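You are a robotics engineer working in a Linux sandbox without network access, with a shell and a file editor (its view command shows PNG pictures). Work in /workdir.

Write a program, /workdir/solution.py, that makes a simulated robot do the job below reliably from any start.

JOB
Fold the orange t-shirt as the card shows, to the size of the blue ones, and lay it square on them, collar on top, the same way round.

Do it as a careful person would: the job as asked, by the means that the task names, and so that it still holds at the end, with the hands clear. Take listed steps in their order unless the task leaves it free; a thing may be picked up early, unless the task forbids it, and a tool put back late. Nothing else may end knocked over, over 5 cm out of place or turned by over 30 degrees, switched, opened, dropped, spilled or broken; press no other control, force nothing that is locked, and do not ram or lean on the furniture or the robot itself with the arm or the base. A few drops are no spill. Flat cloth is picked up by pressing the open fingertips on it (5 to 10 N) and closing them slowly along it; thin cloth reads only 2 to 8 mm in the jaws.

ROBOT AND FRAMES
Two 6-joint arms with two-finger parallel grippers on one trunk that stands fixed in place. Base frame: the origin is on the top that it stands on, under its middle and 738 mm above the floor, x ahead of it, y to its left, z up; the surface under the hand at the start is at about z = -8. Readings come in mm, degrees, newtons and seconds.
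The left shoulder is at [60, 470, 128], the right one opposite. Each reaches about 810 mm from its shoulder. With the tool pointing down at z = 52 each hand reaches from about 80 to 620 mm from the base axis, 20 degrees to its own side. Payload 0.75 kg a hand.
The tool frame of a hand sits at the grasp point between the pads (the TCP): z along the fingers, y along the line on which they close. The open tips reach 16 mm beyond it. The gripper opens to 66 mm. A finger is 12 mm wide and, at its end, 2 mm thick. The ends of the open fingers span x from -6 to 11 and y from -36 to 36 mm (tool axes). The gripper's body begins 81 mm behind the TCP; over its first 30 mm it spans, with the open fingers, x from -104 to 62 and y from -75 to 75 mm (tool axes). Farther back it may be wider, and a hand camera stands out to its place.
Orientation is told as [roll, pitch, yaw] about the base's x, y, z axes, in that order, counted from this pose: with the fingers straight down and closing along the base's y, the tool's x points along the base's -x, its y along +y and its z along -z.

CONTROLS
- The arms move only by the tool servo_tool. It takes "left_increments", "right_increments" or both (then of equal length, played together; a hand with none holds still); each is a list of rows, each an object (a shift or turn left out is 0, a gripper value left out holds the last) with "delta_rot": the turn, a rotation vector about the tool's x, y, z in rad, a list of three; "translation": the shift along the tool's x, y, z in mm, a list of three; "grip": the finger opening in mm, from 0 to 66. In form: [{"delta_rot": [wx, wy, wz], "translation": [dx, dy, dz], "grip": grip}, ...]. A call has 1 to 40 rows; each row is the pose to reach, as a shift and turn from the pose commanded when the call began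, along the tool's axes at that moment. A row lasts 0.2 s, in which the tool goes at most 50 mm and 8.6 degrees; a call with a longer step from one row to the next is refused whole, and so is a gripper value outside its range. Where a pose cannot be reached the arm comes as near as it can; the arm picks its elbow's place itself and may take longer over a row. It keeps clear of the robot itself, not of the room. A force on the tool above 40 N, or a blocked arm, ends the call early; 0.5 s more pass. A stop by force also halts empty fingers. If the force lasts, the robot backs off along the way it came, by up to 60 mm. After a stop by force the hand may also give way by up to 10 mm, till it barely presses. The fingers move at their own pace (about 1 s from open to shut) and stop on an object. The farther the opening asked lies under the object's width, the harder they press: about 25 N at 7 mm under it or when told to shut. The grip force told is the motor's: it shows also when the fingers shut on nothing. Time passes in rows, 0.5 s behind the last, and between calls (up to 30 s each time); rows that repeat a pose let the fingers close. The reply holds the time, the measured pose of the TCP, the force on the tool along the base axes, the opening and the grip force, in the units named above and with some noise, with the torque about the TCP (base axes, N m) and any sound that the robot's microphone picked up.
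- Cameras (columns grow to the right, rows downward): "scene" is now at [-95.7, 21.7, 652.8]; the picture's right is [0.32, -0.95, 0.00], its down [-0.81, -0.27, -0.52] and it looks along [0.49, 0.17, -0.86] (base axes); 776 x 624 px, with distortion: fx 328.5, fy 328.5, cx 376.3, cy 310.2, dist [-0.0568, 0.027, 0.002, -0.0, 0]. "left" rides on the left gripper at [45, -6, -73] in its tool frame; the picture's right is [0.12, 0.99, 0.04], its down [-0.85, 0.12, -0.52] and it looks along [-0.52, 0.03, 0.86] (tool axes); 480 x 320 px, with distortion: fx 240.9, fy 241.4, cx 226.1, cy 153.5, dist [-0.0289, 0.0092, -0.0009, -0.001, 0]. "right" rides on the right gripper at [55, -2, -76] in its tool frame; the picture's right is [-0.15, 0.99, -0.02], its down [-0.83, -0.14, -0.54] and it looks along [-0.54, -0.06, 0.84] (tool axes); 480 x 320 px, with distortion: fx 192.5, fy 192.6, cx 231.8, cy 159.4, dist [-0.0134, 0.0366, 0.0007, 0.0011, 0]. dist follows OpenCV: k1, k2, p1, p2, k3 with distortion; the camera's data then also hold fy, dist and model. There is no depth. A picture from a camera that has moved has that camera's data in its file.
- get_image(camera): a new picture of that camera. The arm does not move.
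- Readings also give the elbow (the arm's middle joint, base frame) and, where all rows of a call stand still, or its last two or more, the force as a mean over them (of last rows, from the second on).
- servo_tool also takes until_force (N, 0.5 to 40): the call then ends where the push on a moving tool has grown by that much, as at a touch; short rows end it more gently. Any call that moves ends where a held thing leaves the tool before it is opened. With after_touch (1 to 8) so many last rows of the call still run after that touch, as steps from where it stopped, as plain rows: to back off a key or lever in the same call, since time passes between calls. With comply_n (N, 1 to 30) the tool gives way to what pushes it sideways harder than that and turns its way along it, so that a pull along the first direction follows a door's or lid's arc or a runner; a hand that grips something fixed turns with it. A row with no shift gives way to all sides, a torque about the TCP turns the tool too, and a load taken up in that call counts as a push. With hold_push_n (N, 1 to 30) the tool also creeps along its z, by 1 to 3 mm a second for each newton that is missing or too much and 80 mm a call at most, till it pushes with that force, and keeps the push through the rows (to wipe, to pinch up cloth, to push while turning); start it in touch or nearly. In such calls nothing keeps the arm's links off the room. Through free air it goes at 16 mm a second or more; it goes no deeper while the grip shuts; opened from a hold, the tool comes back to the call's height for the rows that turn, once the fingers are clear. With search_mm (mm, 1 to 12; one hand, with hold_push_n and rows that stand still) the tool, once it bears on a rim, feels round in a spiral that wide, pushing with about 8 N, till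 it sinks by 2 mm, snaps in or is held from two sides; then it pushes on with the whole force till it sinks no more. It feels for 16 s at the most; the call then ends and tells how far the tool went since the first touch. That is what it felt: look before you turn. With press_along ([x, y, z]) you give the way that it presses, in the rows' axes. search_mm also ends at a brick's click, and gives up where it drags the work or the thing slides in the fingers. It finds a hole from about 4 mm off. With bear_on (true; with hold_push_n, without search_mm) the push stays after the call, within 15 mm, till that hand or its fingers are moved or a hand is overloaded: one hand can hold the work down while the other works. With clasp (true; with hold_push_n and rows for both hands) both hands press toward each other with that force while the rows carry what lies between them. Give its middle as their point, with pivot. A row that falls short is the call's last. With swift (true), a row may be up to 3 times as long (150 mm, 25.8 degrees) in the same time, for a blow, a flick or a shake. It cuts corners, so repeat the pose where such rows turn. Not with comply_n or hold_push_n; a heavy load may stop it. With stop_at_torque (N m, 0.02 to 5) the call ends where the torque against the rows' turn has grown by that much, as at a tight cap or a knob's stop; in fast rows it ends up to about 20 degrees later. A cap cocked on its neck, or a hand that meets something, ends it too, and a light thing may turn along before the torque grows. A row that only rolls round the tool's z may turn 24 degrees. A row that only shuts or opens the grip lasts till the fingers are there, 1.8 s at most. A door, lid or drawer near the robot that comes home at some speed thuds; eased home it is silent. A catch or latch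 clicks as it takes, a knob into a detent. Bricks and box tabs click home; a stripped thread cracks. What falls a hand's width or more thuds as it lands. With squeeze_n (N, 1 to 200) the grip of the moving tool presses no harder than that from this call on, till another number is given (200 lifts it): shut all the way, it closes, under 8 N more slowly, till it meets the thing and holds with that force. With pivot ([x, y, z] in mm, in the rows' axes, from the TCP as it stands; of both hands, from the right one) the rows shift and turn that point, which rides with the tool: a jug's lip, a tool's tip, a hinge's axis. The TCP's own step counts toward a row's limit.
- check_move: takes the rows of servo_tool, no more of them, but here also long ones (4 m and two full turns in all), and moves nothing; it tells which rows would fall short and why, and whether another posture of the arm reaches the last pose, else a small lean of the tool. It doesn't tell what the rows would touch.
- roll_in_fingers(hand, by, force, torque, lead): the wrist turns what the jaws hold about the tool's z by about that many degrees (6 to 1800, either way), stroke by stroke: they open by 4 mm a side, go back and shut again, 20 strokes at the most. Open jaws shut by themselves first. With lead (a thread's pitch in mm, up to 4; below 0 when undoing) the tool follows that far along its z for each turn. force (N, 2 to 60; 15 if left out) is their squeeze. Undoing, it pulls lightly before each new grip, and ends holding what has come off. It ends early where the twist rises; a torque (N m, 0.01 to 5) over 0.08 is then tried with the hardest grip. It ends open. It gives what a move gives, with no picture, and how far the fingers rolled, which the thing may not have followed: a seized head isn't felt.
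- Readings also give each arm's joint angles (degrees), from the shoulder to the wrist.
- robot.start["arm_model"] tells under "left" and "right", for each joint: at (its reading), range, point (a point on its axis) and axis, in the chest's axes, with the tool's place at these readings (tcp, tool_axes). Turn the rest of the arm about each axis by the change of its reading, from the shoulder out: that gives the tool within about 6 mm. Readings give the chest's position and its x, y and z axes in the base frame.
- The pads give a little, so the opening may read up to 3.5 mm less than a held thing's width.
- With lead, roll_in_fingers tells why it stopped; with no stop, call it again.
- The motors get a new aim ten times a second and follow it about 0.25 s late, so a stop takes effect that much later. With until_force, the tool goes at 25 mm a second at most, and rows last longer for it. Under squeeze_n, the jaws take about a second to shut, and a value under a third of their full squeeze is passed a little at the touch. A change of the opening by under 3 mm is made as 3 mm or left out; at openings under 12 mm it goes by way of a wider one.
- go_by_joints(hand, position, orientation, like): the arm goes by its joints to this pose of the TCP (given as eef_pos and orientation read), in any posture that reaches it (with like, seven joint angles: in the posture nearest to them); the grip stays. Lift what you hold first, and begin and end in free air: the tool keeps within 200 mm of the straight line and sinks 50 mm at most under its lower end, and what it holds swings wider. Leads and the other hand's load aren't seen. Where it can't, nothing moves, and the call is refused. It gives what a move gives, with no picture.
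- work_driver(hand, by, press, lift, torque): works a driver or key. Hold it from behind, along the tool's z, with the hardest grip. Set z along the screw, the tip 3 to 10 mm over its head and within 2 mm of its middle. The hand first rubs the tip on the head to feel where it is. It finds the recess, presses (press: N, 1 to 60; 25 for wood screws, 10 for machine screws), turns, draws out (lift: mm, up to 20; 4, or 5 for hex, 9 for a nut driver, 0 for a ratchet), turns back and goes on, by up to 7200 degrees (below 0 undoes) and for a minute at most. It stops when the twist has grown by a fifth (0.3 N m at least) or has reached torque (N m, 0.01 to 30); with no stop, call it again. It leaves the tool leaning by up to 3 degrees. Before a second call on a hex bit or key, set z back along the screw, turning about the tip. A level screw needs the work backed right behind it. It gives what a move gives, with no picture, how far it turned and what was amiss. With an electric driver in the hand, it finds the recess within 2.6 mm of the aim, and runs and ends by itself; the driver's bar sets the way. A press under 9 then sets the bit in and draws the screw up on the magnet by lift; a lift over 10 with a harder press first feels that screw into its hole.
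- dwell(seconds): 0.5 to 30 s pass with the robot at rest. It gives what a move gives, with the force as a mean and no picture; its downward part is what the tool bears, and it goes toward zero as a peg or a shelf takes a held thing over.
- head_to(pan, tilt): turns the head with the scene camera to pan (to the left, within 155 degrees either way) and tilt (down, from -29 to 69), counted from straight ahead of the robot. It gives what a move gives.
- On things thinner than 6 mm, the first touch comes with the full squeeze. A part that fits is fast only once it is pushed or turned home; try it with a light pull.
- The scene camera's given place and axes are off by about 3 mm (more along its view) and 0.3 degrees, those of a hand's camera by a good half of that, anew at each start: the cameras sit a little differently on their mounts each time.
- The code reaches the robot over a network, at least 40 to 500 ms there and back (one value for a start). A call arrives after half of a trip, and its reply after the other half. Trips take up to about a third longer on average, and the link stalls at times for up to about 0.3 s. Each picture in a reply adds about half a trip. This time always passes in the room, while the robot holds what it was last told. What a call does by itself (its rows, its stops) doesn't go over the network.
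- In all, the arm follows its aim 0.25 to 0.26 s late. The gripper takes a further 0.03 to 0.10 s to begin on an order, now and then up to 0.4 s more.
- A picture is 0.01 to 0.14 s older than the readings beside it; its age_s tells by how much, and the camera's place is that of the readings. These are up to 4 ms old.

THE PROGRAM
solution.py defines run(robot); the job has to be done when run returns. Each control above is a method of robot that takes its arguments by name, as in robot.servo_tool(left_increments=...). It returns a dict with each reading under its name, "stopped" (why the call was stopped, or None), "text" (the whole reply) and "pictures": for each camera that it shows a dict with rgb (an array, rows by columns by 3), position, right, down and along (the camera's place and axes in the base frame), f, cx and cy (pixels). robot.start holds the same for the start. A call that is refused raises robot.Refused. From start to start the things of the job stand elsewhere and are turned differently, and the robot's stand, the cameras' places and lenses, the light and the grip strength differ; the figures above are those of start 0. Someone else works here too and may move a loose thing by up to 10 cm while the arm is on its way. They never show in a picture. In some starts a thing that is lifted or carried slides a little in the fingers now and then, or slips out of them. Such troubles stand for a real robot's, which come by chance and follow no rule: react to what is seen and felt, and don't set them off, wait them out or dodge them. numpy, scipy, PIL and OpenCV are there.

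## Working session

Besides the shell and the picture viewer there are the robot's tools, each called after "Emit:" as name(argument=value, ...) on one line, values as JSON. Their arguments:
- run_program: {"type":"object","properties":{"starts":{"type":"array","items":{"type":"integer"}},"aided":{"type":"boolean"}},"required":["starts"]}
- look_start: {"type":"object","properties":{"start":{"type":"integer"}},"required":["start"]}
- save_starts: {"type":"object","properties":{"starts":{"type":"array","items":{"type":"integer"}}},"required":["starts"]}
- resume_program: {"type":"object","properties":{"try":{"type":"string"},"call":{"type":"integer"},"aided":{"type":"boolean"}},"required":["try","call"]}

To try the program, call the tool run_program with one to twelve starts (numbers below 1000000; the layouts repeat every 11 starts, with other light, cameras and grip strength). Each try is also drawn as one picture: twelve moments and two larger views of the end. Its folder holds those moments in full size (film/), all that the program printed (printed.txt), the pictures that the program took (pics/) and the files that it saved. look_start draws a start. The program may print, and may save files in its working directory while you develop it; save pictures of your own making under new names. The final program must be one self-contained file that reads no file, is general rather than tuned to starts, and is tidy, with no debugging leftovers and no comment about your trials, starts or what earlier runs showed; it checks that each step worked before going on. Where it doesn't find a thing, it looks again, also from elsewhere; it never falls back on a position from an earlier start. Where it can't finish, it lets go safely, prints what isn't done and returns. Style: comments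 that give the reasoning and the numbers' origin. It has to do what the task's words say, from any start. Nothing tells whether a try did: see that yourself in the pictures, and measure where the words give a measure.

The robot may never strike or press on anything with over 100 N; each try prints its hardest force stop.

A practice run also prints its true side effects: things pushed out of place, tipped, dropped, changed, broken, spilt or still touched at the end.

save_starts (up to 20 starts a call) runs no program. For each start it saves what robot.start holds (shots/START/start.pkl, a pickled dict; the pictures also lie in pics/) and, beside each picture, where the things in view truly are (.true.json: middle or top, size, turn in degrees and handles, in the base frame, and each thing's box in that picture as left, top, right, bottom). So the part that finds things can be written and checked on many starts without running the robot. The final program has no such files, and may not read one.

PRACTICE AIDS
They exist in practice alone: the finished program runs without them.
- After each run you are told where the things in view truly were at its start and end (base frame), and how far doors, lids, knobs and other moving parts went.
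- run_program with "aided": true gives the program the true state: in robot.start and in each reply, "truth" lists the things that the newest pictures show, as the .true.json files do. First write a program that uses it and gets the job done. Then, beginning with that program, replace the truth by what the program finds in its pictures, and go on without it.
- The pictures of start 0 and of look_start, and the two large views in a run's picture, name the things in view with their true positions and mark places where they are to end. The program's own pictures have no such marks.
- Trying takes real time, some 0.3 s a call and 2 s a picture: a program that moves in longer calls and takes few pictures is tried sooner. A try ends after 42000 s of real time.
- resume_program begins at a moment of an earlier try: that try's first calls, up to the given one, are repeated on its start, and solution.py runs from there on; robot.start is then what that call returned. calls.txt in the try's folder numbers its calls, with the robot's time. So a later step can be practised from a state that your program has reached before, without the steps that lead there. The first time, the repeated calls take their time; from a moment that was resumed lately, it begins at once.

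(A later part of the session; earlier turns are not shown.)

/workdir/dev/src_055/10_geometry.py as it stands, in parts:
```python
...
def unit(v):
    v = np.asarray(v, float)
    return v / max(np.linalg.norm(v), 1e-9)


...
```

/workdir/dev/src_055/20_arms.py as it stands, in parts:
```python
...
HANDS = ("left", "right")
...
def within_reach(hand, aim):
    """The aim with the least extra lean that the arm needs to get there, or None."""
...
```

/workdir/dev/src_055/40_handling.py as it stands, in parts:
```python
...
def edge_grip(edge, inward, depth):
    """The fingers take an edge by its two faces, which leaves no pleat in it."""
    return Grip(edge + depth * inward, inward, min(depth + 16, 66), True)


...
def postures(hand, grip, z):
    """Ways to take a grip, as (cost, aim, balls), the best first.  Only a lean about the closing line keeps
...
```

```bash
cd /workdir && cat src/50_spreading.py src/60_folding.py
```

```text
# ---------------------------------------------------------------------------
# Step 1 of the card: face down, spread flat.
# ---------------------------------------------------------------------------

HEM_X = 136.0    # the spread shirt reaches from here, just before the trunk, to the end of the arms' common reach


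class Spreading(Pushing):
    side = 1          # the side of the table, 1 for the left, on which the pile does not stand
    midline = None    # once folding has begun: two points of the shirt's middle line, counted from its right seam

    def feel_table(self):
        """Sets both hands down on bare spots, a little deeper each time, till the table holds them up."""
        colours = level_map(self.picture(), 0.0)
        room = ndimage.distance_transform_edt(~(largest(is_orange(colours)) | largest(is_blue(colours))))
        aims = {}
        for hand in HANDS:
            spots = np.array([(x, y * SIDE[hand]) for y in (130, 200, 270, 340) for x in (440, 480, 330, 140)], float)
            spot = spots[np.argmax(np.minimum(value_at(room, spots), 60))]
            aims[hand] = changed(parked(hand), to=at(spot, 0), yaw=heading(outward(hand, spot)), grip=20)
        aims = self.hover(aims, 20)
        for z in range(-2, -40, -5):
            self.arms.go({**{hand: changed(aim, z=z) for hand, aim in aims.items()}, "step": 8})
            self.floor = {hand: self.arms.measured(hand)[2] for hand in HANDS}
            if min(self.floor.values()) > z + 1.5:
                break
        self.table = float(np.mean(list(self.floor.values())))
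        self.park()

    def survey(self):
        for hand in HANDS:
            self.arms.jump(hand, parked(hand))
        self.robot.head_to(pan=0, tilt=HEAD_TILT)
        self.feel_table()
        self.see_pile()
        self.side = 1 if self.pile.middle[1] < 0 else -1

    def lengthwise(self):
        """Both hands can lay the shirt only along x; of the two ways, the one nearer to the pile's own."""
        return np.array([np.sign(self.home.along[0]) or 1.0, 0.0])

    def clear_table(self):
        """Slides the pile beyond the reach of the spread shirt's sleeves."""
        self.slide_pile(Frame([320, -385 * self.side], self.lengthwise()),
                        lambda *_: (self.side * self.pile.points[:, 1]).max() < -262)

    def grab(self, hand, spot, height):
        """Takes a handful of loose cloth at this height above the table."""
        aim = changed(parked(hand), to=at(spot, self.floor[hand] + height), yaw=heading(outward(hand, spot)))
        self.arms.go({hand: changed(aim, z=140)}, {hand: aim, "step": 35},
                     *[{hand: changed(aim, by=[0, 0, -1.2 * k], grip=0)} for k in (1, 2, 3, 4, 5)],
                     {hand: changed(aim, z=200, grip=0)}, squeeze_n=20)
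        self.check_hold([hand])

    def put_aside(self, spot, height):
        """Lifts the shirt clear of the pile and trails it out on the free side of the table."""
        hand = "left" if spot[1] + 120 * self.side > 0 else "right"
        self.grab(hand, spot, height)
        self.arms.go({hand: self.carried(hand, at(spot, 420))}, {hand: self.carried(hand, [310, 160 * self.side, 380])},
                     {hand: self.carried(hand, [310, self.side * (330 if SIDE[hand] == self.side else 190), 45]), "step": 45})
        self.let_go([hand])

    def uncover_pile(self):
        """Takes the shirt off the pile if it lies on it, with a grip that stays above or well beside the blue shirts."""
        self.stacked = False
        for deeper in range(4):
            points = self.look(PILE_HEIGHT).points[::10]
            away = cKDTree(self.pile.points).query(points)[0]
            on, beside = points[away < 2], points[away > 60]
            if len(on) < 150:
                return
            part, height = (on, PILE_HEIGHT + 15 - 3.5 * deeper) if len(on) > len(beside) else (beside, 22 - 8 * deeper)
            log('uncover', len(on), len(beside), height)  #DEV
            with suppress(Trouble):
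                self.attempt(self.put_aside, part[dist(part, part.mean(0)).argmin()], height, tries=1)
        raise Trouble("the orange shirt does not come off the pile")

    def draw_out(self, height):
        """Takes a heap in its middle at this height and drags it away from the pile, so that an end of the shirt trails."""
        middle, side = self.look(max(height - 10, 14)).points.mean(0), self.side
        hand = "left" if middle[1] + 30 * side > 0 else "right"
        self.grab(hand, middle, height)
        self.arms.go({hand: self.carried(hand, [310, -70 * side, 370])},
                     {hand: self.carried(hand, [310, side * (250 if SIDE[hand] == side else 190), 45]), "step": 45})
        self.let_go([hand])
        return "heap"

    def pass_on(self, hand):
        """Lets the shirt hang from one hand, trails its lowest point on the table and takes that with the other."""
        arms, other = self.arms, OTHER[hand]
        if arms.aim[other][6] == 0:
            aside = arms.aim[hand][:2] + 50 * SIDE[hand] * unit(self.span())
            arms.go({hand: self.carried(hand, at(aside, 330))},
                    {hand: self.carried(hand, at(aside, 420)), other: changed(arms.aim[other], grip=50)})
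        arms.go({hand: self.carried(hand, [285, -60 * SIDE[hand], 520]), other: parked(other)}, {},
                {hand: self.carried(hand, [300, 205 * SIDE[hand], 250]), "step": 40})
        self.check_hold([hand])
        shirt = self.look()
        self.pinch(shirt, {other: corner_grip(shirt, shirt.farthest([0, SIDE[other]]), 17)})

    def lay_diagonally(self, shirt, turn):
        """From any grip the lowest point is a far end of the shirt, so passing it on ends with one hand at a
        corner of the hem and the other at the opposite shoulder.  Laid down so, it shows a third corner."""
        for angle in turn - 90 * self.side + np.array([0, 45, -45, 90, -90, 135, -135, 180]):
            tip = shirt.farthest(toward(angle))
            hand = "left" if tip[1] + 100 * toward(angle)[1] > 0 else "right"
            grips = {hand: corner_grip(shirt, tip, 17)}
            if self.stances(grips):
                break
        self.pinch(shirt, grips)
        self.pass_on(hand)
        self.pass_on(OTHER[hand])
        y = 25 * self.side
        self.arms.go(self.pair([340, y], 340, 400))
        width = self.stretch(480)
        self.arms.go(self.pair([450, y], 310, width), {**self.pair([180, y], 30, width), "step": 45})
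        self.let_go(HANDS)
        return "diagonal"

    def two_grips(self, shirt, left, right, depth):
        """Grips of the left and the right hand on these two corners, or None if the arms would have to cross."""
        # Far out, the soft arm trails its sweep by up to 6 mm, and a raised corner is seen further away than it is.
        grips = {hand: edge_grip(point, -shirt.pointing(point), depth + np.interp(point[0], (250, 450), (0, 6)))
                 for hand, point in zip(HANDS, (left, right))}
        return grips if abs(wrap(heading(left - right) - 90)) < 140 and self.stances(grips) else None

    def hang(self, shirt, grips, width):
        """Lets the shirt hang from two grips that are at most this far apart.  Returns their distance."""
        self.pinch(shirt, grips)
        self.lift_pair(np.array([340, 0]), 455)
        return self.stretch(width)

    def lay_by_hem(self, shirt, grips):
        """Lays the shirt toward the robot; the side that faced the robot comes to lie underneath."""
        arms = self.arms
        width = self.hang(shirt, grips, 292)
        self.robot.snap()  #DEV
        # The corners unbend best from fingers that close nearly along their diagonals.
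        arms.go({hand: self.carried(hand, [480, SIDE[hand] * width / 2, 460], wrap(90 - arms.aim[hand][3], 180) - 30 * SIDE[hand])
                 for hand in HANDS})
        # The collar comes down about 30 mm too far out, and the last of the way draws the shirt smooth.
        arms.go(*[{**self.pair([x, 0], z, width), "step": step}
                  for x, z, step in ((600, 460, 28), (590, 415, 30), (HEM_X + 80, 50, 45), (HEM_X, 18, 30))])
        self.let_go(HANDS, away={hand: np.array([-12, 15 * SIDE[hand]]) for hand in HANDS})
        return "hem"

    def lay_by_shoulders(self, shirt, grips):
        """Lays the shirt so that its hem lies open and, once taken up, leaves the front facing the robot."""
        width = self.hang(shirt, grips, 275)
        if len(self.look(270).white_print()) > 300:
            # The front faces the robot already.  Sideways on, the hands can swap sides and so keep it that way.
            angle, legs = 90 - 90 * self.side, [(300, -110, 430), (290, 215, 130), (290, 215, 60)]
        else:
            angle, legs = 90, [(520, 0, 445), (200, 0, 100), (140, 0, 45)]
        log('shoulders', angle)  #DEV
        self.lift_pair(np.array([legs[0][0], self.side * legs[0][1]]), legs[0][2], angle)
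        self.arms.go(*[{**self.pair([x, self.side * y], z, width, angle), "step": 42} for x, y, z in legs[1:]])
        self.let_go(HANDS)
        return "shoulders" if angle == 90 else "sideways"

    def lay_anew(self, shirt, pattern, done):
        """Takes the next step toward the spread shirt and returns its name; done lists the steps so far."""
        if shirt.area < 45000 and done[-1:] != ["heap"] and done[-2:] != ["failed"] * 2:
            # A loose heap stands 60 to 90 mm high, a folded shirt yields down to about 12.
            return self.draw_out(20 if done else 44) if self.midline is None else self.draw_out(8 if done else 14)
        hem, shoulders = pattern.hem, pattern.shoulders
        # Taken straight, the hem keeps the upper side up; taken crosswise, it turns the shirt over.
        straight, crosswise = (hem.left, hem.right), (hem.right, hem.left)
        if done[-1:] == ["sideways"]:
            hem_ways = [straight]
        elif pattern.face_up or done[-1:] == ["shoulders"]:
            hem_ways = [crosswise]
        else:
            hem_ways = [straight, crosswise]
        if done[-3:] == ["hem"] * 3:
            hem_ways = []
        stuck = done[-2:] == ["failed"] * 2 or (len(done) > 6 and "diagonal" not in done[-7:])
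        if pattern.score > 22 and shirt.area > 70000 and not stuck:
            for most in (55, 100):
                for lay, corners, ways in ((self.lay_by_hem, hem, hem_ways),
                                           (self.lay_by_shoulders, shoulders, [sorted(shoulders[:2], key=lambda point: -point[1])])):
                    for way in ways if corners.miss < most and dist(corners.left, corners.right) > 150 else ():
                        # A shallow grip leaves the corner smooth, but it may miss a rumpled one.
                        grips = self.two_grips(shirt, *way, 31 if done[-1:] == ["failed"] else 21)
                        if grips:
                            return lay(shirt, grips)
        return self.lay_diagonally(shirt, (0, 0, 50, -50)[len(done) % 4])

    def spread_out(self):
        done = []
        for _ in range(16):
            shirt = self.look()
            pattern = Pattern(shirt)
            log('pattern', shirt.area, float(pattern.score), heading(pattern.along), 'hem', pattern.hem.miss, 'sh', pattern.shoulders.miss, 'up', pattern.face_up)  #DEV
            if shirt.area > 120000 and abs(heading(pattern.along)) < 20 and len(shirt.white_print()) < 300:
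                spread = Spread(shirt)
                log('spread', spread.origin, heading(spread.along), 'w', spread.width, 'l', spread.length, 'sl', spread.sleeve, 'miss', spread.missing)  #DEV
                # A smooth shirt measures about 310 by 418 mm; a sleeve that reaches under 168 mm may be tucked under.
                fault = max(294 - spread.width, 408 - spread.length, 168 - spread.sleeve, spread.missing - 16)
                if fault <= 2 * max(done.count("hem") - 2, 0) and dist(spread.origin, [HEM_X + 10, 0]) < 48:
                    return
            if self.arms.reply['time_s'] > self.cap: raise SystemExit  #DEV
            try:
                done.append(self.attempt(self.lay_anew, shirt, pattern, done, tries=1))
            except Trouble:
                done.append("failed")
            log('STEP', done[-1])  #DEV
        raise Trouble("the shirt does not come to lie spread out")


# ---------------------------------------------------------------------------
# Steps 2 and 3 of the card: sides and sleeves in, hem up to the collar.
# ---------------------------------------------------------------------------

# The round side folds spread: by 5 mm when the second half comes to lie on them, and by 15 more in turning over.
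STRIP_SPREAD, PACKET_SPREAD = 20, 15


def end_grips(oblong, depth):
    """Grips of both hands on the end of an oblong that is opposite the collar, 20 mm in from its corners;
    the leaning fingers touch down a further 9 mm out than they aim."""
    u, v = oblong.local(oblong.points)
    outs = {side: np.median(border(u, side * v, u.min() + 25, u.min() + 60)) - 29 for side in (1, -1)}
    wider = max(102 - sum(outs.values()), 0) / 2    # the hands get no closer to each other
    grips = {}
    for side in (1, -1):
        out = outs[side] + wider
        edge = oblong.place(-np.median(border(side * v, -u, out - 10, out + 10)), side * out)
        grips["left" if side * oblong.along[0] > 0 else "right"] = edge_grip(edge, oblong.along, depth)
    return grips


def right_seam(shirt):
    """The line of the right side's edge, between the hem and the sleeve."""
    x, y = shirt.points.T
    edge = -border(x, -y, x.min() + 40, x.min() + 220)
    slope, start = np.polyfit(42 + 4 * np.arange(len(edge)), edge, 1)
    return Frame([x.min(), start], [1, slope])


class Folding(Spreading):
    def half_widths(self):
        """How far from the middle the side folds are to lie, at the sleeve and at the hem.
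        The hem ends up hidden and tends to open, so it is folded narrower still."""
        return (self.pile.width - STRIP_SPREAD) / 2 - np.array([0.0, 6.0])

    def fold_side(self, shirt, middle, side, half_widths):
        """Folds one side in by its sleeve and its corner of the hem; the edge stays taut between the hands."""
        inward = -side * middle.across
        corner = shirt.farthest(-inward - middle.along)
        # Whatever of the sleeve lies further out than the grip would flop back and stick out.
        sleeve = shirt.farthest(0.25 * middle.along - inward)
        sleeve_hand, hem_hand = HANDS[::side]
        grips = {sleeve_hand: edge_grip(sleeve, inward, 22), hem_hand: edge_grip(corner, unit(inward + middle.along), 21)}
        shifts = self.pinch(shirt, grips, lift=14)
        radii = {hand: side * middle.local(grips[hand].point)[1] - half for hand, half in zip(grips, half_widths)}
        hinges = {hand: grip.point + shifts[hand] + radii[hand] * inward for hand, grip in grips.items()}
        # Folding mirrors the held edge, so each hand turns to the mirror image of its line of closing.
        yaws = {hand: self.arms.aim[hand][3] for hand in HANDS}
        lines = {hand: heading(grip.closing) + wrap(yaws[hand] + 90 - heading(grip.closing), 180) for hand, grip in grips.items()}
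        turns = {hand: 1.8 * wrap(heading(inward) - line) for hand, line in lines.items()}
        log('fold', *radii.values(), *turns.values())  #DEV

        def leg(across, up, rest, most=np.inf):
            """Each hand so many radii inward and up from its hinge.  The round fold takes up 20 mm of the flap."""
            share = (1 + across) / 2
            points = {hand: at(hinges[hand] + inward * min(across * radius - max(across, 0) * 20, most),
                               self.floor[hand] + up * radius + rest) for hand, radius in radii.items()}
            return {**apart({hand: self.tilted(hand, points[hand], -inward * 30 * share, share * turns[hand])
                             for hand in HANDS}), "step": 32}

        # At last a long sleeve is doubled back, so that its end stays 25 mm inside the opposite edge.
        self.arms.go(leg(-0.55, 0.45, 24), leg(0, 0.75, 22), leg(0.85, 0.2, 32), leg(1, 0, 22),
                     leg(1, 0, 22, self.pile.width - STRIP_SPREAD - 22 - 25))
        self.check_hold(HANDS)
        self.let_go(HANDS, away={hand: 20 * inward for hand in HANDS}, opening=24)

    def fold_left_side(self):
        shirt = self.look()
        spread = Spread(shirt)
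        self.midline = [right_seam(shirt).local(spread.place(u, 0)) for u in (0, spread.length)]
        self.fold_side(shirt, spread, 1, self.half_widths() - 5)    # the fold springs back by that much

    def fold_right_side(self):
        """What the first fold has missed is shared between the width and the collar's place in the middle."""
        shirt = self.look()
        hem, neck = (right_seam(shirt).place(*point) for point in self.midline)
        middle = Frame(hem, neck - hem)
        reached = np.array([np.quantile(border(*middle.local(shirt.points), *stretch), 0.4) for stretch in ((240, 360), (30, 110))])
        log('edge', hem, heading(middle.along), reached)  #DEV
        # This flap has to climb over the first one, and springs back by 12 mm.
        self.fold_side(shirt, middle, -1, self.half_widths() - 12 + np.clip(self.half_widths() - reached, -20, 20) / 2)

    def holding(self, frame, spots, back, z, pitch=0, step=40):
        """A leg with the hands over their spots (u, v) in a frame, so much nearer to its collar and pointing toward that."""
        return {**{hand: pitched(facing(hand, frame.place(u + back, v), self.floor[hand] + z, -np.sign(v) * frame.across, 0),
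                                 pitch * frame.along) for hand, (u, v) in spots.items()}, "step": step}

    def fold_hem_up(self):
        shirt = self.look(8)
        strip = Oblong(shirt.points, [1, 0])
        grips = end_grips(strip, 26)
        spots = {hand: np.array(strip.local(grip.point)) for hand, grip in grips.items()}
        shifts = self.pinch(shirt, grips, lift=14, aims=self.holding(strip, spots, 0, 0))
        u, v = strip.local(shirt.points)
        left, right = (np.median(border(u, side * v, strip.length - 120, strip.length - 30)) for side in (1, -1))
        aside = (left - right - spots["left"][1] - spots["right"][1]) / 2    # from the hem's middle to the shoulders'
        end = strip.length + 10    # as far as the collar's points
        log('hemup', *spots.values(), aside)  #DEV

        def leg(u, z, lean):
            """Both grips go to their mirror images in a square fold; 4 mm outward each keep the hem taut."""
            points = {hand: strip.place(u + 26 - spot[0], spot[1] + 4 * SIDE[hand] + aside * u / end) for hand, spot in spots.items()}
            return {**apart({hand: self.tilted(hand, at(points[hand] + shifts[hand], self.floor[hand] + z),
                                               -lean * strip.along) for hand in HANDS}), "step": 32}

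        # Up and down at 45 degrees, the cloth hangs straight from the hands and does not drag the rest along.
        self.arms.go(leg(95, 100, 0), leg(end / 2, end / 2, 0), leg(end - 130, 158, 10), leg(end - 45, 73, 20), leg(end, 24, 20))
        self.check_hold(HANDS)
        self.let_go(HANDS, away={hand: 25 * strip.along for hand in HANDS}, opening=26)

    def check_size(self, oblong, width, length, leeway):
        """Raises Trouble unless the shirt is folded to about this size, with little sticking out."""
        u, v = oblong.local(oblong.points)
        beyond = max(abs(v).max() - oblong.width / 2, -u.min(), u.max() - oblong.length - COLLAR_POINTS)
        log('size', oblong.middle, heading(oblong.along), 'w', oblong.width, 'l', oblong.length, 'beyond', beyond)  #DEV
        if max(abs(oblong.width - width) - 13, abs(oblong.length - length) - 0.1 * length, beyond - 17) > leeway:
            raise Trouble(f"it is folded to {oblong.width:.0f} by {oblong.length:.0f} mm, with {beyond:.0f} mm sticking out")

    def fold(self, leeway):
        pile = self.pile
        self.attempt(self.fold_left_side)
        self.attempt(self.fold_right_side)
        self.check_size(Oblong(self.look(8).points, [1, 0]), pile.width - STRIP_SPREAD, 2 * pile.length, leeway)
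        self.attempt(self.fold_hem_up)
        self.check_size(squared(self.look(14).mask, 0), pile.width - PACKET_SPREAD, pile.length - 3, leeway)
```

```bash
cd /workdir && cat src/70_stacking.py; cat dev/build.sh dev/exp6.py dev/ov2.sh; ls dev
```

```text
# ---------------------------------------------------------------------------
# Step 4 of the card: turn it over, onto the pile.
# ---------------------------------------------------------------------------

FOLD_GRIP = 32.0    # a shallower grip on the fold misses the side flaps inside it


class Stacking(Folding):
    def slide_packet(self, goal, wanted):
        """Slides the folded shirt aside and turns it to a heading.  The two fingertips
        pin all its layers together in its middle, so that it keeps its shape."""
        hand = HANDS[self.side < 0]
        shirt = self.look(14)
        packet = squared(shirt.mask, 0)
        turn = wrap(wanted - heading(packet.along) - 90 * self.side) + 90 * self.side
        log('slide', packet.middle, heading(packet.along), packet.width, packet.length, '->', goal, wanted)  #DEV
        arm = heading(outward(hand, (packet.middle + goal) / 2))
        yaw = arm + wrap(heading(packet.across) + turn / 2 - arm, 180) - turn / 2
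        aims = [np.array([*(packet.middle + share * (goal - packet.middle)), self.floor[hand] + 7, yaw + share * turn, 0, 0, 66])
                for share in np.linspace(0, 1, 7)]
        self.travel({hand: changed(aims[0], z=TRAVEL_Z)})
        self.hover({hand: aims[0]}, 55)
        self.check_unmoved(shirt)
        depth = 16 * give(hand, aims[0]) + self.press({hand: aims[0]}, 16)[hand]
        self.arms.go(*[{hand: changed(aim, by=[0, 0, depth - 16 * give(hand, aim)]), "step": 30} for aim in aims],
                     {}, {hand: changed(aims[-1], z=80)})
        self.park([hand])

    def swap_places(self):
        """Slides the packet aside and the pile into the middle.  Turning the packet over will swap its ends,
        so it is left pointing against the pile."""
        along = self.lengthwise()
        self.attempt(self.slide_packet, np.array([280, 190 * self.side]), heading(-along), tries=1)
        self.slide_pile(Frame([305 - 20 * along[0], -60 * self.side], along),
                        lambda way, turn: np.linalg.norm(way) < 25 and abs(turn) < 12)

    def take_packet(self, leeway):
        """Takes the packet by its fold with both hands.  Returns it and the hands' spots (u, v) on it."""
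        pile, shirt = self.pile, self.look(20)
        packet = squared(shirt.mask, heading(-pile.along))
        self.check_size(packet, pile.width - PACKET_SPREAD, pile.length - 3, leeway + 5)
        grips = end_grips(packet, FOLD_GRIP)
        spots = {hand: packet.local(grip.point) for hand, grip in grips.items()}
        self.pinch(shirt, grips, lift=14, aims=self.holding(packet, spots, 0, 0))
        if min(map(self.arms.opening, HANDS)) < 4 - leeway / 8:    # all eight layers read 5 to 7.5 mm
            raise Trouble("a hand has caught only some of the fold's layers")
        return packet, spots

    def laying_legs(self, spots, shift):
        """Cloth does not slide on cloth, so the loose ends come down from above, where they are to stay, and the fold
        follows in an arc.  They hang 195 mm below the hands and 20 to 45 mm ahead of them.  The legs count from the
        pile's edge at the collar, shifted along u."""
        return [self.holding(self.pile, spots, self.pile.length + shift - FOLD_GRIP - ahead, z, pitch)
                for ahead, z, pitch in ((-45, 270, 0), (-22, 242, 0), (-17, 212, 0), (42, 216, 0), (90, 202, 8),
                                        (143, 156, 20), (177, 103, 28), (191, PILE_HEIGHT + 24, 28))]

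    def lay_on_pile(self, packet, spots):
        """Hangs the packet up by its fold and lays it down with the other face up, the collar first."""
        arms, pile = self.arms, self.pile
        # 3 mm outward each keep the fold taut.
        spots = {hand: (u, v + 3 * np.sign(v)) for hand, (u, v) in spots.items()}
        arms.go(*[self.holding(packet, spots, *leg, step=32) for leg in ((25, 90), (90, 170), (120, 215), (120, 270))])
        self.check_hold(HANDS)
        self.check_pile_unmoved()
        spots = {hand: (FOLD_GRIP, -v) for hand, (u, v) in spots.items()}
        legs = self.laying_legs(spots, 0)
        arms.go(*legs[:2])    # the pause after a call lets the swing die down
        arms.go(*legs[2:])
        self.check_hold(HANDS)
        miss = collar(*pile.local(self.look(PILE_HEIGHT + 3).points))[0] - pile.length
        log('miss', miss)  #DEV
        if abs(miss) > 13:
            # With the same grip it comes down in the same way again, so it is peeled off and laid further on.
            # The fold then moves as much as the collar, so only a part of the miss is made up.
            again = self.laying_legs(spots, np.clip(-0.65 * miss, -25, 25))
            arms.go(*legs[-2:2:-1], *again[:2])
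            arms.go(*again[2:])
            self.check_hold(HANDS)
        self.let_go(HANDS, away={hand: -22 * pile.along for hand in HANDS})
        self.stacked = True

    def judge(self, leeway):
        """Raises Trouble unless the shirt lies on the pile as the card asks; 3 of its 17 mm are kept for errors of seeing."""
        pile, shirt = self.pile, self.look(PILE_HEIGHT + 3)
        u, v = pile.local(shirt.points)
        top, neck = collar(u, v)
        points, lopsided = u.max() - top - COLLAR_POINTS, abs((u + v - v.mean()).max() - (u - v + v.mean()).max())
        # A thick edge that faces away from the camera is seen at its top, 15 mm higher.
        u, v = pile.local(places(shirt.mask & Shirt(shirt.picture, shirt.z + 15).mask))
        blue_u, blue_v = pile.local(pile.points)
        sides, blue = (np.array([border(a, side * b, 25, top - 35) for side in (1, -1)]) for a, b in ((u, v), (blue_u, blue_v)))
        (left, right), fold = np.median(sides, 1), np.median(border(v, -u, -60, 60))
        bulge = (sides - ndimage.grey_opening(sides, (1, 15))).max()    # of whatever is under 60 mm long
        width = pile.width - 5    # sliding has drawn the top blue shirt in by about 10 mm
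        faults = {"its edges are off the pile's": max(abs(top - pile.length), abs(fold), abs(sides - blue).max()) - 14,
                  "it is not of the blue ones' size": max(abs(left + right - width), abs(top + fold - pile.length)) - 14,
                  "a part of it sticks out": max(bulge, -u.min() - fold, points) - 8,
                  "it is not square": lopsided - 20,
                  "its collar is not in the middle": abs(neck - (left - right) / 2) - 14,
                  "its front is not smooth": (5000 - len(shirt.white_print())) / 100}
        log('judge', np.array([top - pile.length, fold, left, right, neck]), len(shirt.white_print()), np.array(list(faults.values())))  #DEV
        log(tm(self.robot.T, self.robot.B))  #DEV
        worst = max(faults, key=faults.get)
        if faults[worst] > leeway:
            raise Trouble(worst)
        self.check_pile_unmoved()


# ---------------------------------------------------------------------------
# The job.  Cloth falls differently each time, so a shirt that has not come out
# neatly is taken up and folded again.
# ---------------------------------------------------------------------------

LAST_ROUND = 1900    # s; a round takes about 330, and the first one to begin after this is the last


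class Job(Stacking):
    def fold_and_stack(self):
        """Returns why the shirt does not lie neatly on the pile in the end, or None if it does."""
        for number in itertools.count():
            time = self.arms.reply["time_s"]
            last = time > LAST_ROUND or number > 15
            leeway = np.clip((time - 500) / 200, 0, 8)    # from the card's 17 mm to the 25 that still count as neat
            log('ROUND', number, time, leeway)  #DEV
            try:
                if number:
                    self.uncover_pile()
                self.clear_table()
                self.spread_out()
                self.fold(leeway + 30 * last)
                self.swap_places()
                self.lay_on_pile(*self.attempt(self.take_packet, leeway + 30 * last, tries=2))
                self.judge(leeway)
                return None
            except (Trouble, self.robot.Refused) as trouble:
                log('RETRY', trouble)  #DEV
                self.recover()
                if last:
                    return str(trouble)

    def put_pile_back(self):
        """It may end 50 mm and 30 degrees off; about half of that is kept for errors of seeing."""
        if not self.stacked:
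            self.uncover_pile()
        self.slide_pile(self.home, lambda way, turn: np.linalg.norm(way) < 22 and abs(turn) < 14)
        log(tm(self.robot.T, self.robot.B))  #DEV
        if self.stacked and len(self.look(PILE_HEIGHT + 15).white_print()) < 3500:
            raise Trouble("the orange shirt has been rumpled on the way")


def run(robot):
    job = Job(robot)
    robot = job.robot = job.arms.robot = Spy(robot); robot.job = job; job.cap = CAP; mock_hooks(job, robot)  #DEV
    undone = "the orange shirt is not folded"
    try:
        job.attempt(job.survey)
        why = job.fold_and_stack()
        if why:
            print(f"Not done: the orange shirt does not lie neatly on the pile: {why}.")
        undone = "the pile is not back in its place as it should be"
        job.put_pile_back()
    except (Trouble, robot.Refused) as trouble:
        with suppress(Trouble, robot.Refused):
            job.recover()
        print(f"Not done: {undone}: {trouble}.")
    except SystemExit: log('CAP')  #DEV
#!/bin/sh
cd /workdir && cat src/*.py dev/trace.py dev/ids.py $1 > solution.py
CAP = 290
#!/bin/sh
r=$1; sh /workdir/dev/ov.sh $r $(ls -d /workdir/runs/${r}_start* | sed 's/.*start//' | sort -n) | sed -E 's/^pat[^;]*;(spread[^;]*;)?/ /; s/stopped in row [0-9]* //; s/: the force on the tool passed its limit//; s/\(the readings are[^;]*;[^;]*//' | tr '\n' ' ' | sed -E 's/== /\n== /g; s/STEP //g; s/(push|fold|edge|hemup|slide|spread) [^;]*;//g; s/size \[[^]]*\]/size/g; s/TROUBLE /!/g; s/the (l|r)[a-z]* hand holds nothing/\1-empty/g; s/B\[[^]]*\] O\[[^]]*\] //g; s/ sl\[[^]]*\]//g; s/beyond /b/g; s/ +/ /g' | cut -c1-${2:-1200}
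b1.py
b10.py
b10_hang.py
b11.py
b12.py
b13.py
b14.py
b15.py
b2.py
b3.py
b4.py
b5.py
b6.py
b7.py
b8.py
b9.py
ba.py
bc.py
build.sh
cam.py
data.py
ed.py
exp2.py
exp3.py
exp4.py
exp5.py
exp6.py
exp7.py
exp8.py
fit1.py
fit2.py
fit3.py
fo.py
fp.py
half.npy
hg.py
ids.py
jd.py
last.sh
ld.py
lib.py
lib0.py
lib1.py
looks.py
mock.py
mocktest.py
neck.py
nk.py
ol.py
ov.sh
ov2.sh
pick.py
pile2.py
piles.py
pin.py
pk.py
pk2.py
pp.py
ps.py
pushsim.py
pv.py
pw.py
r2.sh
reach2.py
res.py
res.sh
runmock.py
seq.py
sh2.py
sheet.py
sp.py
spreads.pkl
src_010
src_011
src_026
src_030
src_038
src_041
src_050
src_054
src_055
st.py
tm.py
trace.py
util.py
wide.py
```

```bash
cd /workdir && for r in 050 054 055; do echo $r; grep -h '^spread\| spread ' runs/${r}_start*/log.txt | sed -E 's/.*spread //' | cut -c1-70 | awk '{printf "%s | ", $0} NR%2==0{print ""}'; echo; done
```

```text
050
[123.   -3.5] -1.00 w 305.06 l 431.02 sl 243.38 miss 0.0 | [126.9  -1.6] 3.88 w 313.06 l 424.44 sl 220.71 miss 7.1969 | 
[133.4 -35.6] 25.39 w 313.21 l 423.99 sl 165.70 miss 36.0 | [113.3 -10.7] 12.96 w 320.94 l 417.04 sl 181.78 miss 21.378296 | 
[111.3   4.3] 9.60 w 323.54 l 412.40 sl 187.27 miss 12.384499 | [ 99.1 -15.5] 7.09 w 317.90 l 429.07 sl 244.22 miss 13.396898 | 
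[ 98.3 -14.5] 7.23 w 318.28 l 430.00 sl 242.33 miss 10.596899 | [113.3  -1.7] 1.49 w 315.14 l 432.95 sl 241.91 miss 2.0 | 
[ 90.9 -11. ] 5.16 w 314.42 l 419.66 sl 198.72 miss 8.7876 | [106.   -0.3] -2.91 w 316.45 l 423.70 sl 212.19 miss 5.1969 | 
[116.1  -7.5] 2.63 w 312.98 l 428.17 sl 193.65 miss 0.0 | [111.4  -3. ] 6.66 w 317.93 l 426.13 sl 164.40 miss 21.172096 | 
[107.    2.4] 5.45 w 321.31 l 423.42 sl 168.01 miss 19.599997 | [100.3   9.8] 1.96 w 314.05 l 423.89 sl 176.41 miss 10.7876 | 
[114.   -8.7] 4.53 w 310.01 l 424.58 sl 204.24 miss 11.7876 | [126.9  -6.8] 1.19 w 315.18 l 432.55 sl 202.92 miss 0.0 | 
[122.2   9.1] -0.15 w 313.03 l 420.79 sl 197.85 miss 5.6 | 
054
[121.8   1. ] 2.96 w 311.69 l 430.99 sl 202.92 miss 3.1969 | [135.2   0.8] 2.43 w 312.50 l 426.82 sl 245.81 miss 0.0 | 
[117.5   0.4] -1.94 w 312.22 l 425.15 sl 207.51 miss 0.0 | [119.2   7.3] -1.57 w 310.15 l 425.15 sl 222.00 miss 1.0 | 
[117.5  24.9] 3.63 w 306.26 l 431.95 sl 173.27 miss 23.972095 | [121.3   2.9] 7.81 w 314.62 l 426.20 sl 182.01 miss 0.0 | 
[110.7   3.6] -2.51 w 313.35 l 421.85 sl 201.82 miss 0.0 | [103.4   1.8] 4.02 w 312.27 l 408.34 sl 227.47 miss 14.796898 | 
[109.9  -2.3] 6.78 w 307.66 l 427.08 sl 190.16 miss 2.1969 | [89.3 -5.5] -2.70 w 315.71 l 422.61 sl 200.84 miss 9.799999 | 
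[103.   -5.2] 1.95 w 314.14 l 432.89 sl 189.56 miss 1.4 | [119.3 -19.5] 4.39 w 307.26 l 428.56 sl 205.98 miss 7.5906997 | 
[127.1  -3.5] 3.00 w 312.58 l 424.18 sl 212.38 miss 4.0 | [128.   15.7] -0.60 w 320.08 l 416.01 sl 237.22 miss 3.0 | 
[122.8   4.3] 4.07 w 311.43 l 430.00 sl 201.90 miss 6.3968997 | 
055
[117.5   5.3] 2.10 w 309.34 l 422.74 sl 181.32 miss 8.4 | [120.5   2.1] 2.01 w 323.24 l 436.55 sl 247.19 miss 0.0 | 
[119.9   6.9] 1.54 w 302.01 l 425.18 sl 212.27 miss 3.1969 | [112.5  13.7] 3.97 w 316.45 l 431.63 sl 238.18 miss 11.199999 | 
[116.1  -4.9] -0.11 w 294.01 l 429.92 sl 221.40 miss 7.3938 | [113.9   0.6] 6.07 w 307.57 l 432.55 sl 185.53 miss 9.993799 | 
[119.8   3.1] 5.62 w 312.00 l 428.10 sl 199.91 miss 0.0 | [95.  14.9] -3.94 w 307.73 l 392.13 sl 226.53 miss 26.168995 | 
[97.6 -1.3] 0.83 w 304.04 l 437.25 sl 197.07 miss 10.790699 | [96.5  0.6] 0.59 w 312.07 l 435.21 sl 194.36 miss 0.0 | 
[105.1  -0.9] -1.24 w 314.30 l 430.78 sl 199.47 miss 0.0 | [133.2  -8.7] 2.60 w 304.52 l 421.02 sl 199.63 miss 0.0 | 
[109.  -0.] 0.30 w 311.00 l 415.99 sl 200.77 miss 1.0 | 
```

```bash
cd /workdir && cat dev/trace.py dev/ld.py dev/pin.py dev/jd.py dev/tm.py | cut -c1-220
```

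```text
# ===== development tracing (not part of the final program) =====
import pickle as _pickle, time as _time, sys as _sys
np.set_printoptions(precision=1, suppress=True, linewidth=220)
_LOG = open('log.txt', 'w', buffering=1)
def log(*a): _LOG.write(' '.join(f'{x:.2f}' if isinstance(x, float) else str(x) for x in a) + '\n')
class Spy:
    def __init__(s, robot):
        s.r = robot; s.start = robot.start; s.Refused = robot.Refused; s.n = 0; s.t0 = _time.time(); s.T = None; s.B = s.Bs = None; s.shots = []; s.job = None; s.marks = []; s.see(robot.start)
    def see(s, o):
        for th in o.get('truth') or []:
            if 'orange' in th['name']: s.T = th
        b = [th for th in o.get('truth') or [] if 'blue' in th['name']]
        if b: s.B = max(b, key=lambda t: t['top_z']); s.Bs = [np.array(t['centre']).astype(int).tolist() for t in b]
    def __getattr__(s, name):
        def call(**kw):
            f = _sys._getframe(1); st = []
            while f and f.f_code.co_name not in ('run', '<module>'):
                if f.f_code.co_name not in ('go', '_play', 'do', 'attempt', 'picture', 'look', 'snap', 'work', '<lambda>', 'spread_step'): st.append(f.f_code.co_name)
                f = f.f_back
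            tag = '.'.join(st[:3][::-1])
            try: o = getattr(s.r, name)(**kw)
            except s.Refused as e: log('REFUSED', tag, e); raise
            s.n += 1; s.see(o)
            line = f"{s.n} t={o.get('time_s')} r={_time.time()-s.t0:.0f} {name[:5]} {tag}"
            for h in HANDS:
                if name != 'check_move' and (h + '_increments' in kw or kw.get('hand') == h):
                    a = Arms.__new__(Arms); a.reply = o
                    line += f" | {h[0]} {a.measured(h)} g{o[h+'_grip_force']:.0f} F{np.round(o[h+'_ft_force']).astype(int)}"
            if name == 'get_image':
                p = o['pictures'][kw['camera']]
                s.shots.append(dict(tag=tag, n=s.n, cam=kw['camera'], pic={k: v for k, v in p.items() if k != 'rgb'}, T=s.T, B=s.B, marks=[],
                                    st={h: v.copy() for h, v in s.job.arms.aim.items()}, z=getattr(s.job, 'table', -5), yc=getattr(s.job, 'lane', 0),
                                    job={k: v for k, v in vars(s.job).items() if isinstance(v, (int, float, str, dict))}))
                s.save()
                if s.T and kw['camera'] == 'scene': line += f" {np.array(s.T['own_corners'] + [s.T['neck']]).astype(int).tolist()} open {s.T['lies_open']} top {s.T['top_z']} B {s.Bs}"
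            log(' '.join(line.split()))
            extra = [x for x in o['text'].split('\n') if x and not x.startswith(('time_s', 'left_', 'right_', 'chest', 'head', 'left joints', 'right joints', 'stops so', 'picture'))]
            if extra and name != 'get_image': log('   TEXT', extra)
            return o
        return call
    def note(s, *a):
        log('   note', *a); s.shots[-1]['note'] = a; s.save()
    def snap(s, *cams):
        for c in cams or ['scene']: s.get_image(camera=c); s.shots[-1]['snap'] = True; s.save()
    def save(s): _pickle.dump(s.shots, open('shots.pkl', 'wb'))
    def mark(s, *pts):
        sc = [x for x in s.shots if x['cam'] == 'scene' and not x.get('snap')]
        if sc: sc[-1]['marks'].append(np.array([np.asarray(p, float)[:2] for p in pts])); s.save()
def mock_hooks(job, robot):
    if type(robot.r).__name__ != 'Mock': return
    plan, see, st = job.sweep, job.see_pile, []
    def plan2(hand, aims, turn):
        plan(hand, aims, turn); a = aims[1 if aims[0][2] < job.table + 19 else 0]
        st[:] = [Frame(a[:2], [1, 0]), Frame(aims[-1][:2], toward(turn))]
    def see2():
        if st:
            m = robot.r; mv = lambda p: [*st[1].place(*st[0].local(np.array(p[:2]))), p[2]]
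            for t in m.blue: t['corners'] = [mv(c) for c in t['corners']]; t['centre'] = mv(t['centre'])
            m.pilepoly = np.array(m.blue[1]['corners'], np.float32)[:, :2]
            if job.stacked: m.X = np.array([mv(p) for p in m.X])
            st.clear()
        see()
    slide = job.slide_packet
    def slide2(goal, wanted, angle=0):
        slide(goal, wanted); m = robot.r; A, B = Frame((m.X.min(0) + m.X.max(0))[:2] / 2, toward(angle)), Frame(goal, toward(wanted))
        m.X = np.array([[*B.place(*A.local(p[:2])), p[2]] for p in m.X])
    job.sweep, job.see_pile, job.slide_packet = plan2, see2, slide2
def tm(T,B):
    if not T or not B: return "B[?]"
    c=np.array(B['corners'])[:,:2]; n=np.array(T['neck'][:2]); o=np.argsort(-np.linalg.norm(c-n,axis=1))
    s=c[o[:2]].mean(0); a=c[o[2:]].mean(0)-s; a/=np.linalg.norm(a); R=np.array([a,[-a[1],a[0]]])
    f=lambda P:[tuple(int(round(x)) for x in R@(np.array(p[:2])-s)) for p in P]
    return f"B{sorted(f(B['corners']))} O{sorted(f(T['corners']))} neck{f([T['neck']])[0]} hem{f(T['own_corners'][:2])} sl{f(T['own_corners'][2:])} top{T['top_z']-B['centre'][2]:.0f}".replace(', ',',')
import sys; sys.path.insert(0,'/workdir/dev')
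from sh2 import *
exec(''.join(open(f).read() for f in sorted(glob.glob('/workdir/src/*.py'))))
def log(*a): print(*[round(float(x),1) if isinstance(x,(float,np.floating)) else x for x in a])
import re,sys,glob
import numpy as np
run=sys.argv[1]; only=len(sys.argv)>2
def hands(l):
    out={}
    for m in re.finditer(r'\| ([lr]) \[([^\]]*)\] g(\d+) F\[([^\]]*)\]',l):
        out[m[1]]=(np.array(m[2].split(),float),np.array(m[4].split(),float))
    return out
for d in sorted(glob.glob(f'/workdir/runs/{run}_start*')):
    L=open(d+'/log.txt').read().split('\n'); i=0
    floor={}
    for l in L:
        if 'feel_table |' in l: floor={h:v[0][2] for h,v in hands(l).items()}
    while i<len(L):
        if 'pinch.hover' in L[i]:
            tag=L[i].split()[4].split('.')[0]; hov=hands(L[i]); j=i+1; pr=[];res=[];notes=[];pn=[]
            while j<len(L) and ('pinch' in L[j] or L[j].startswith(('press','   ','TROUBLE eased'))) and 'pinch.hover' not in L[j]:
                if 'pinch.press' in L[j]: pr.append(hands(L[j]))
                elif L[j].startswith('press'): pn.append([np.array(x.split(),float) for x in re.findall(r'\[([^\]]*)\]',L[j])])
                elif 'servo' in L[j]: res.append(hands(L[j]))
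                elif 'TEXT' in L[j]:
                    m=re.search(r'row (\d+) \((\w)\w+ hand\): (the force.*? at (\d+)|the held)',L[j])
                    if m: notes.append((m[2],f"row{m[1]}:{m[4] or 'slip'}"+('P' if not res else '')))
                j+=1
            for k,h in enumerate(hov):
                n=[x for a,x in notes if a==h]; op=res[-1][h][0][6] if res else -1
                if only and not n and op>=1: continue
                if not pr: continue
                print(d[-2:],L[i].split()[0],tag[:9],h,pr[-1][h][0][[0,1,3,4,5]].round().astype(int),'Fh',int(hov[h][1][2]),'Fp',[int(p[h][1][2]) for p in pr],'z',round(pr[-1][h][0][2]-floor.get(h,0),1),'pr',pn[-1][k] if
            i=j
        else: i+=1
exec(open('/workdir/dev/ld.py').read())
np.set_printoptions(precision=0,suppress=True)
tm=lambda *a:''
for d in dirs(sys.argv[1],sys.argv[2]):
    S=[s for s in shots(d) if s['cam']=='scene']
    for k,b in enumerate(S):
        if 'unmoved' in b['tag'] or not (('fit' in b['tag'] or 'judge' in b['tag']) and min(v[-1] for v in b['st'].values())>5): continue
        P=[s for s in S[:k] if 'see_pile' in s['tag']]
        j=Job.__new__(Job); j.table=b['z']; j.pile=find_pile(load(P[-1]),b['z']); p0=find_pile(load(P[0]),b['z']); j.pile.resize(p0.length,p0.width)
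        j.picture=lambda: load(b); j.robot=type('R',(),dict(T=0,B=0))
        def log(*a):
            if a[0]: print(d[-2:],*a)
        try: j.judge(0)
        except Trouble as e: print('    ',e)
# truth measures of the orange shirt in the top blue shirt's frame (u from its spine corners)
import numpy as np
def tm(T,B):
    c=np.array(B['corners'])[:,:2]; n=np.array(T['neck'][:2]); o=np.argsort(-np.linalg.norm(c-n,axis=1))
    s=c[o[:2]].mean(0); a=c[o[2:]].mean(0)-s; a/=np.linalg.norm(a); R=np.array([a,[-a[1],a[0]]])
    f=lambda P:[tuple(int(round(x)) for x in R@(np.array(p[:2])-s)) for p in P]
    return f"B{sorted(f(B['corners']))} O{sorted(f(T['corners']))} neck{f([T['neck']])[0]} hem{f(T['own_corners'][:2])} sl{f(T['own_corners'][2:])} top{T['top_z']-B['centre'][2]:.0f}".replace(', ',',')
```

```bash
cd /workdir && cat > /tmp/k.py <<'E'
exec(open('/workdir/dev/ld.py').read())
np.set_printoptions(precision=0,suppress=True)
for x in (70,80,90,100,115):
  for side in (1,-1):
    inward=np.array([0,-side*1.0])
    g=edge_grip(np.array([x,side*153.]),unit(inward+[1,0]),21)
    hand=HANDS[::side][1]
    P=postures(hand,g,-8)
    print(x,side,hand,len(P),P[0][:2] if P else None)
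for x in (440,460,480,500):
    g=edge_grip(np.array([x,235.]),np.array([0,-1.]),22); P=postures('left',g,-8); print(x,len(P),P[0][:2] if P else None)
    a=np.array([x+105,50,16,0,0,0,0.]); print(within_reach('left',a))
E
python3 /tmp/k.py
```

```text
70 1 right 0 None
70 -1 left 0 None
80 1 right 3 (np.float64(54.927966912702985), array([ 95., 138.,  -8.,  90.,  -0.,  16.,   0.]))
80 -1 left 3 (np.float64(54.927966912702985), array([  95., -138.,   -8.,  -90.,   -0.,  -16.,    0.]))
90 1 right 4 (np.float64(40.67822481761201), array([105., 138.,  -8.,  75.,   4.,  15.,   0.]))
90 -1 left 4 (np.float64(40.67822481761201), array([ 105., -138.,   -8.,  -75.,    4.,  -15.,    0.]))
100 1 right 5 (np.float64(40.58464251614278), array([115., 138.,  -8.,  75.,   4.,  15.,   0.]))
100 -1 left 5 (np.float64(40.58464251614278), array([ 115., -138.,   -8.,  -75.,    4.,  -15.,    0.]))
115 1 right 8 (np.float64(26.94479950816503), array([130., 138.,  -8.,  60.,   8.,  14.,   0.]))
115 -1 left 8 (np.float64(26.94479950816503), array([ 130., -138.,   -8.,  -60.,    8.,  -14.,    0.]))
440 81 (np.float64(3.4071110018668493), array([440., 213.,  -8.,  -0.,   0.,  -0.,   0.]))
[545.  50.  16.   0.  14. -12.   0.]
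460 81 (np.float64(3.2720744841981744), array([460., 213.,  -8.,   0.,   0.,   0.,   0.]))
[565.  50.  16.   0.  17. -14.   0.]
480 77 (np.float64(3.146266223935399), array([480., 213.,  -8.,  -0.,   0.,  -0.,   0.]))
[585.  50.  16.   0.  19. -15.   0.]
500 72 (np.float64(3.0288812229733653), array([500., 213.,  -8.,  -0.,   0.,  -0.,   0.]))
[605.  50.  16.   0.  22. -17.   0.]
```

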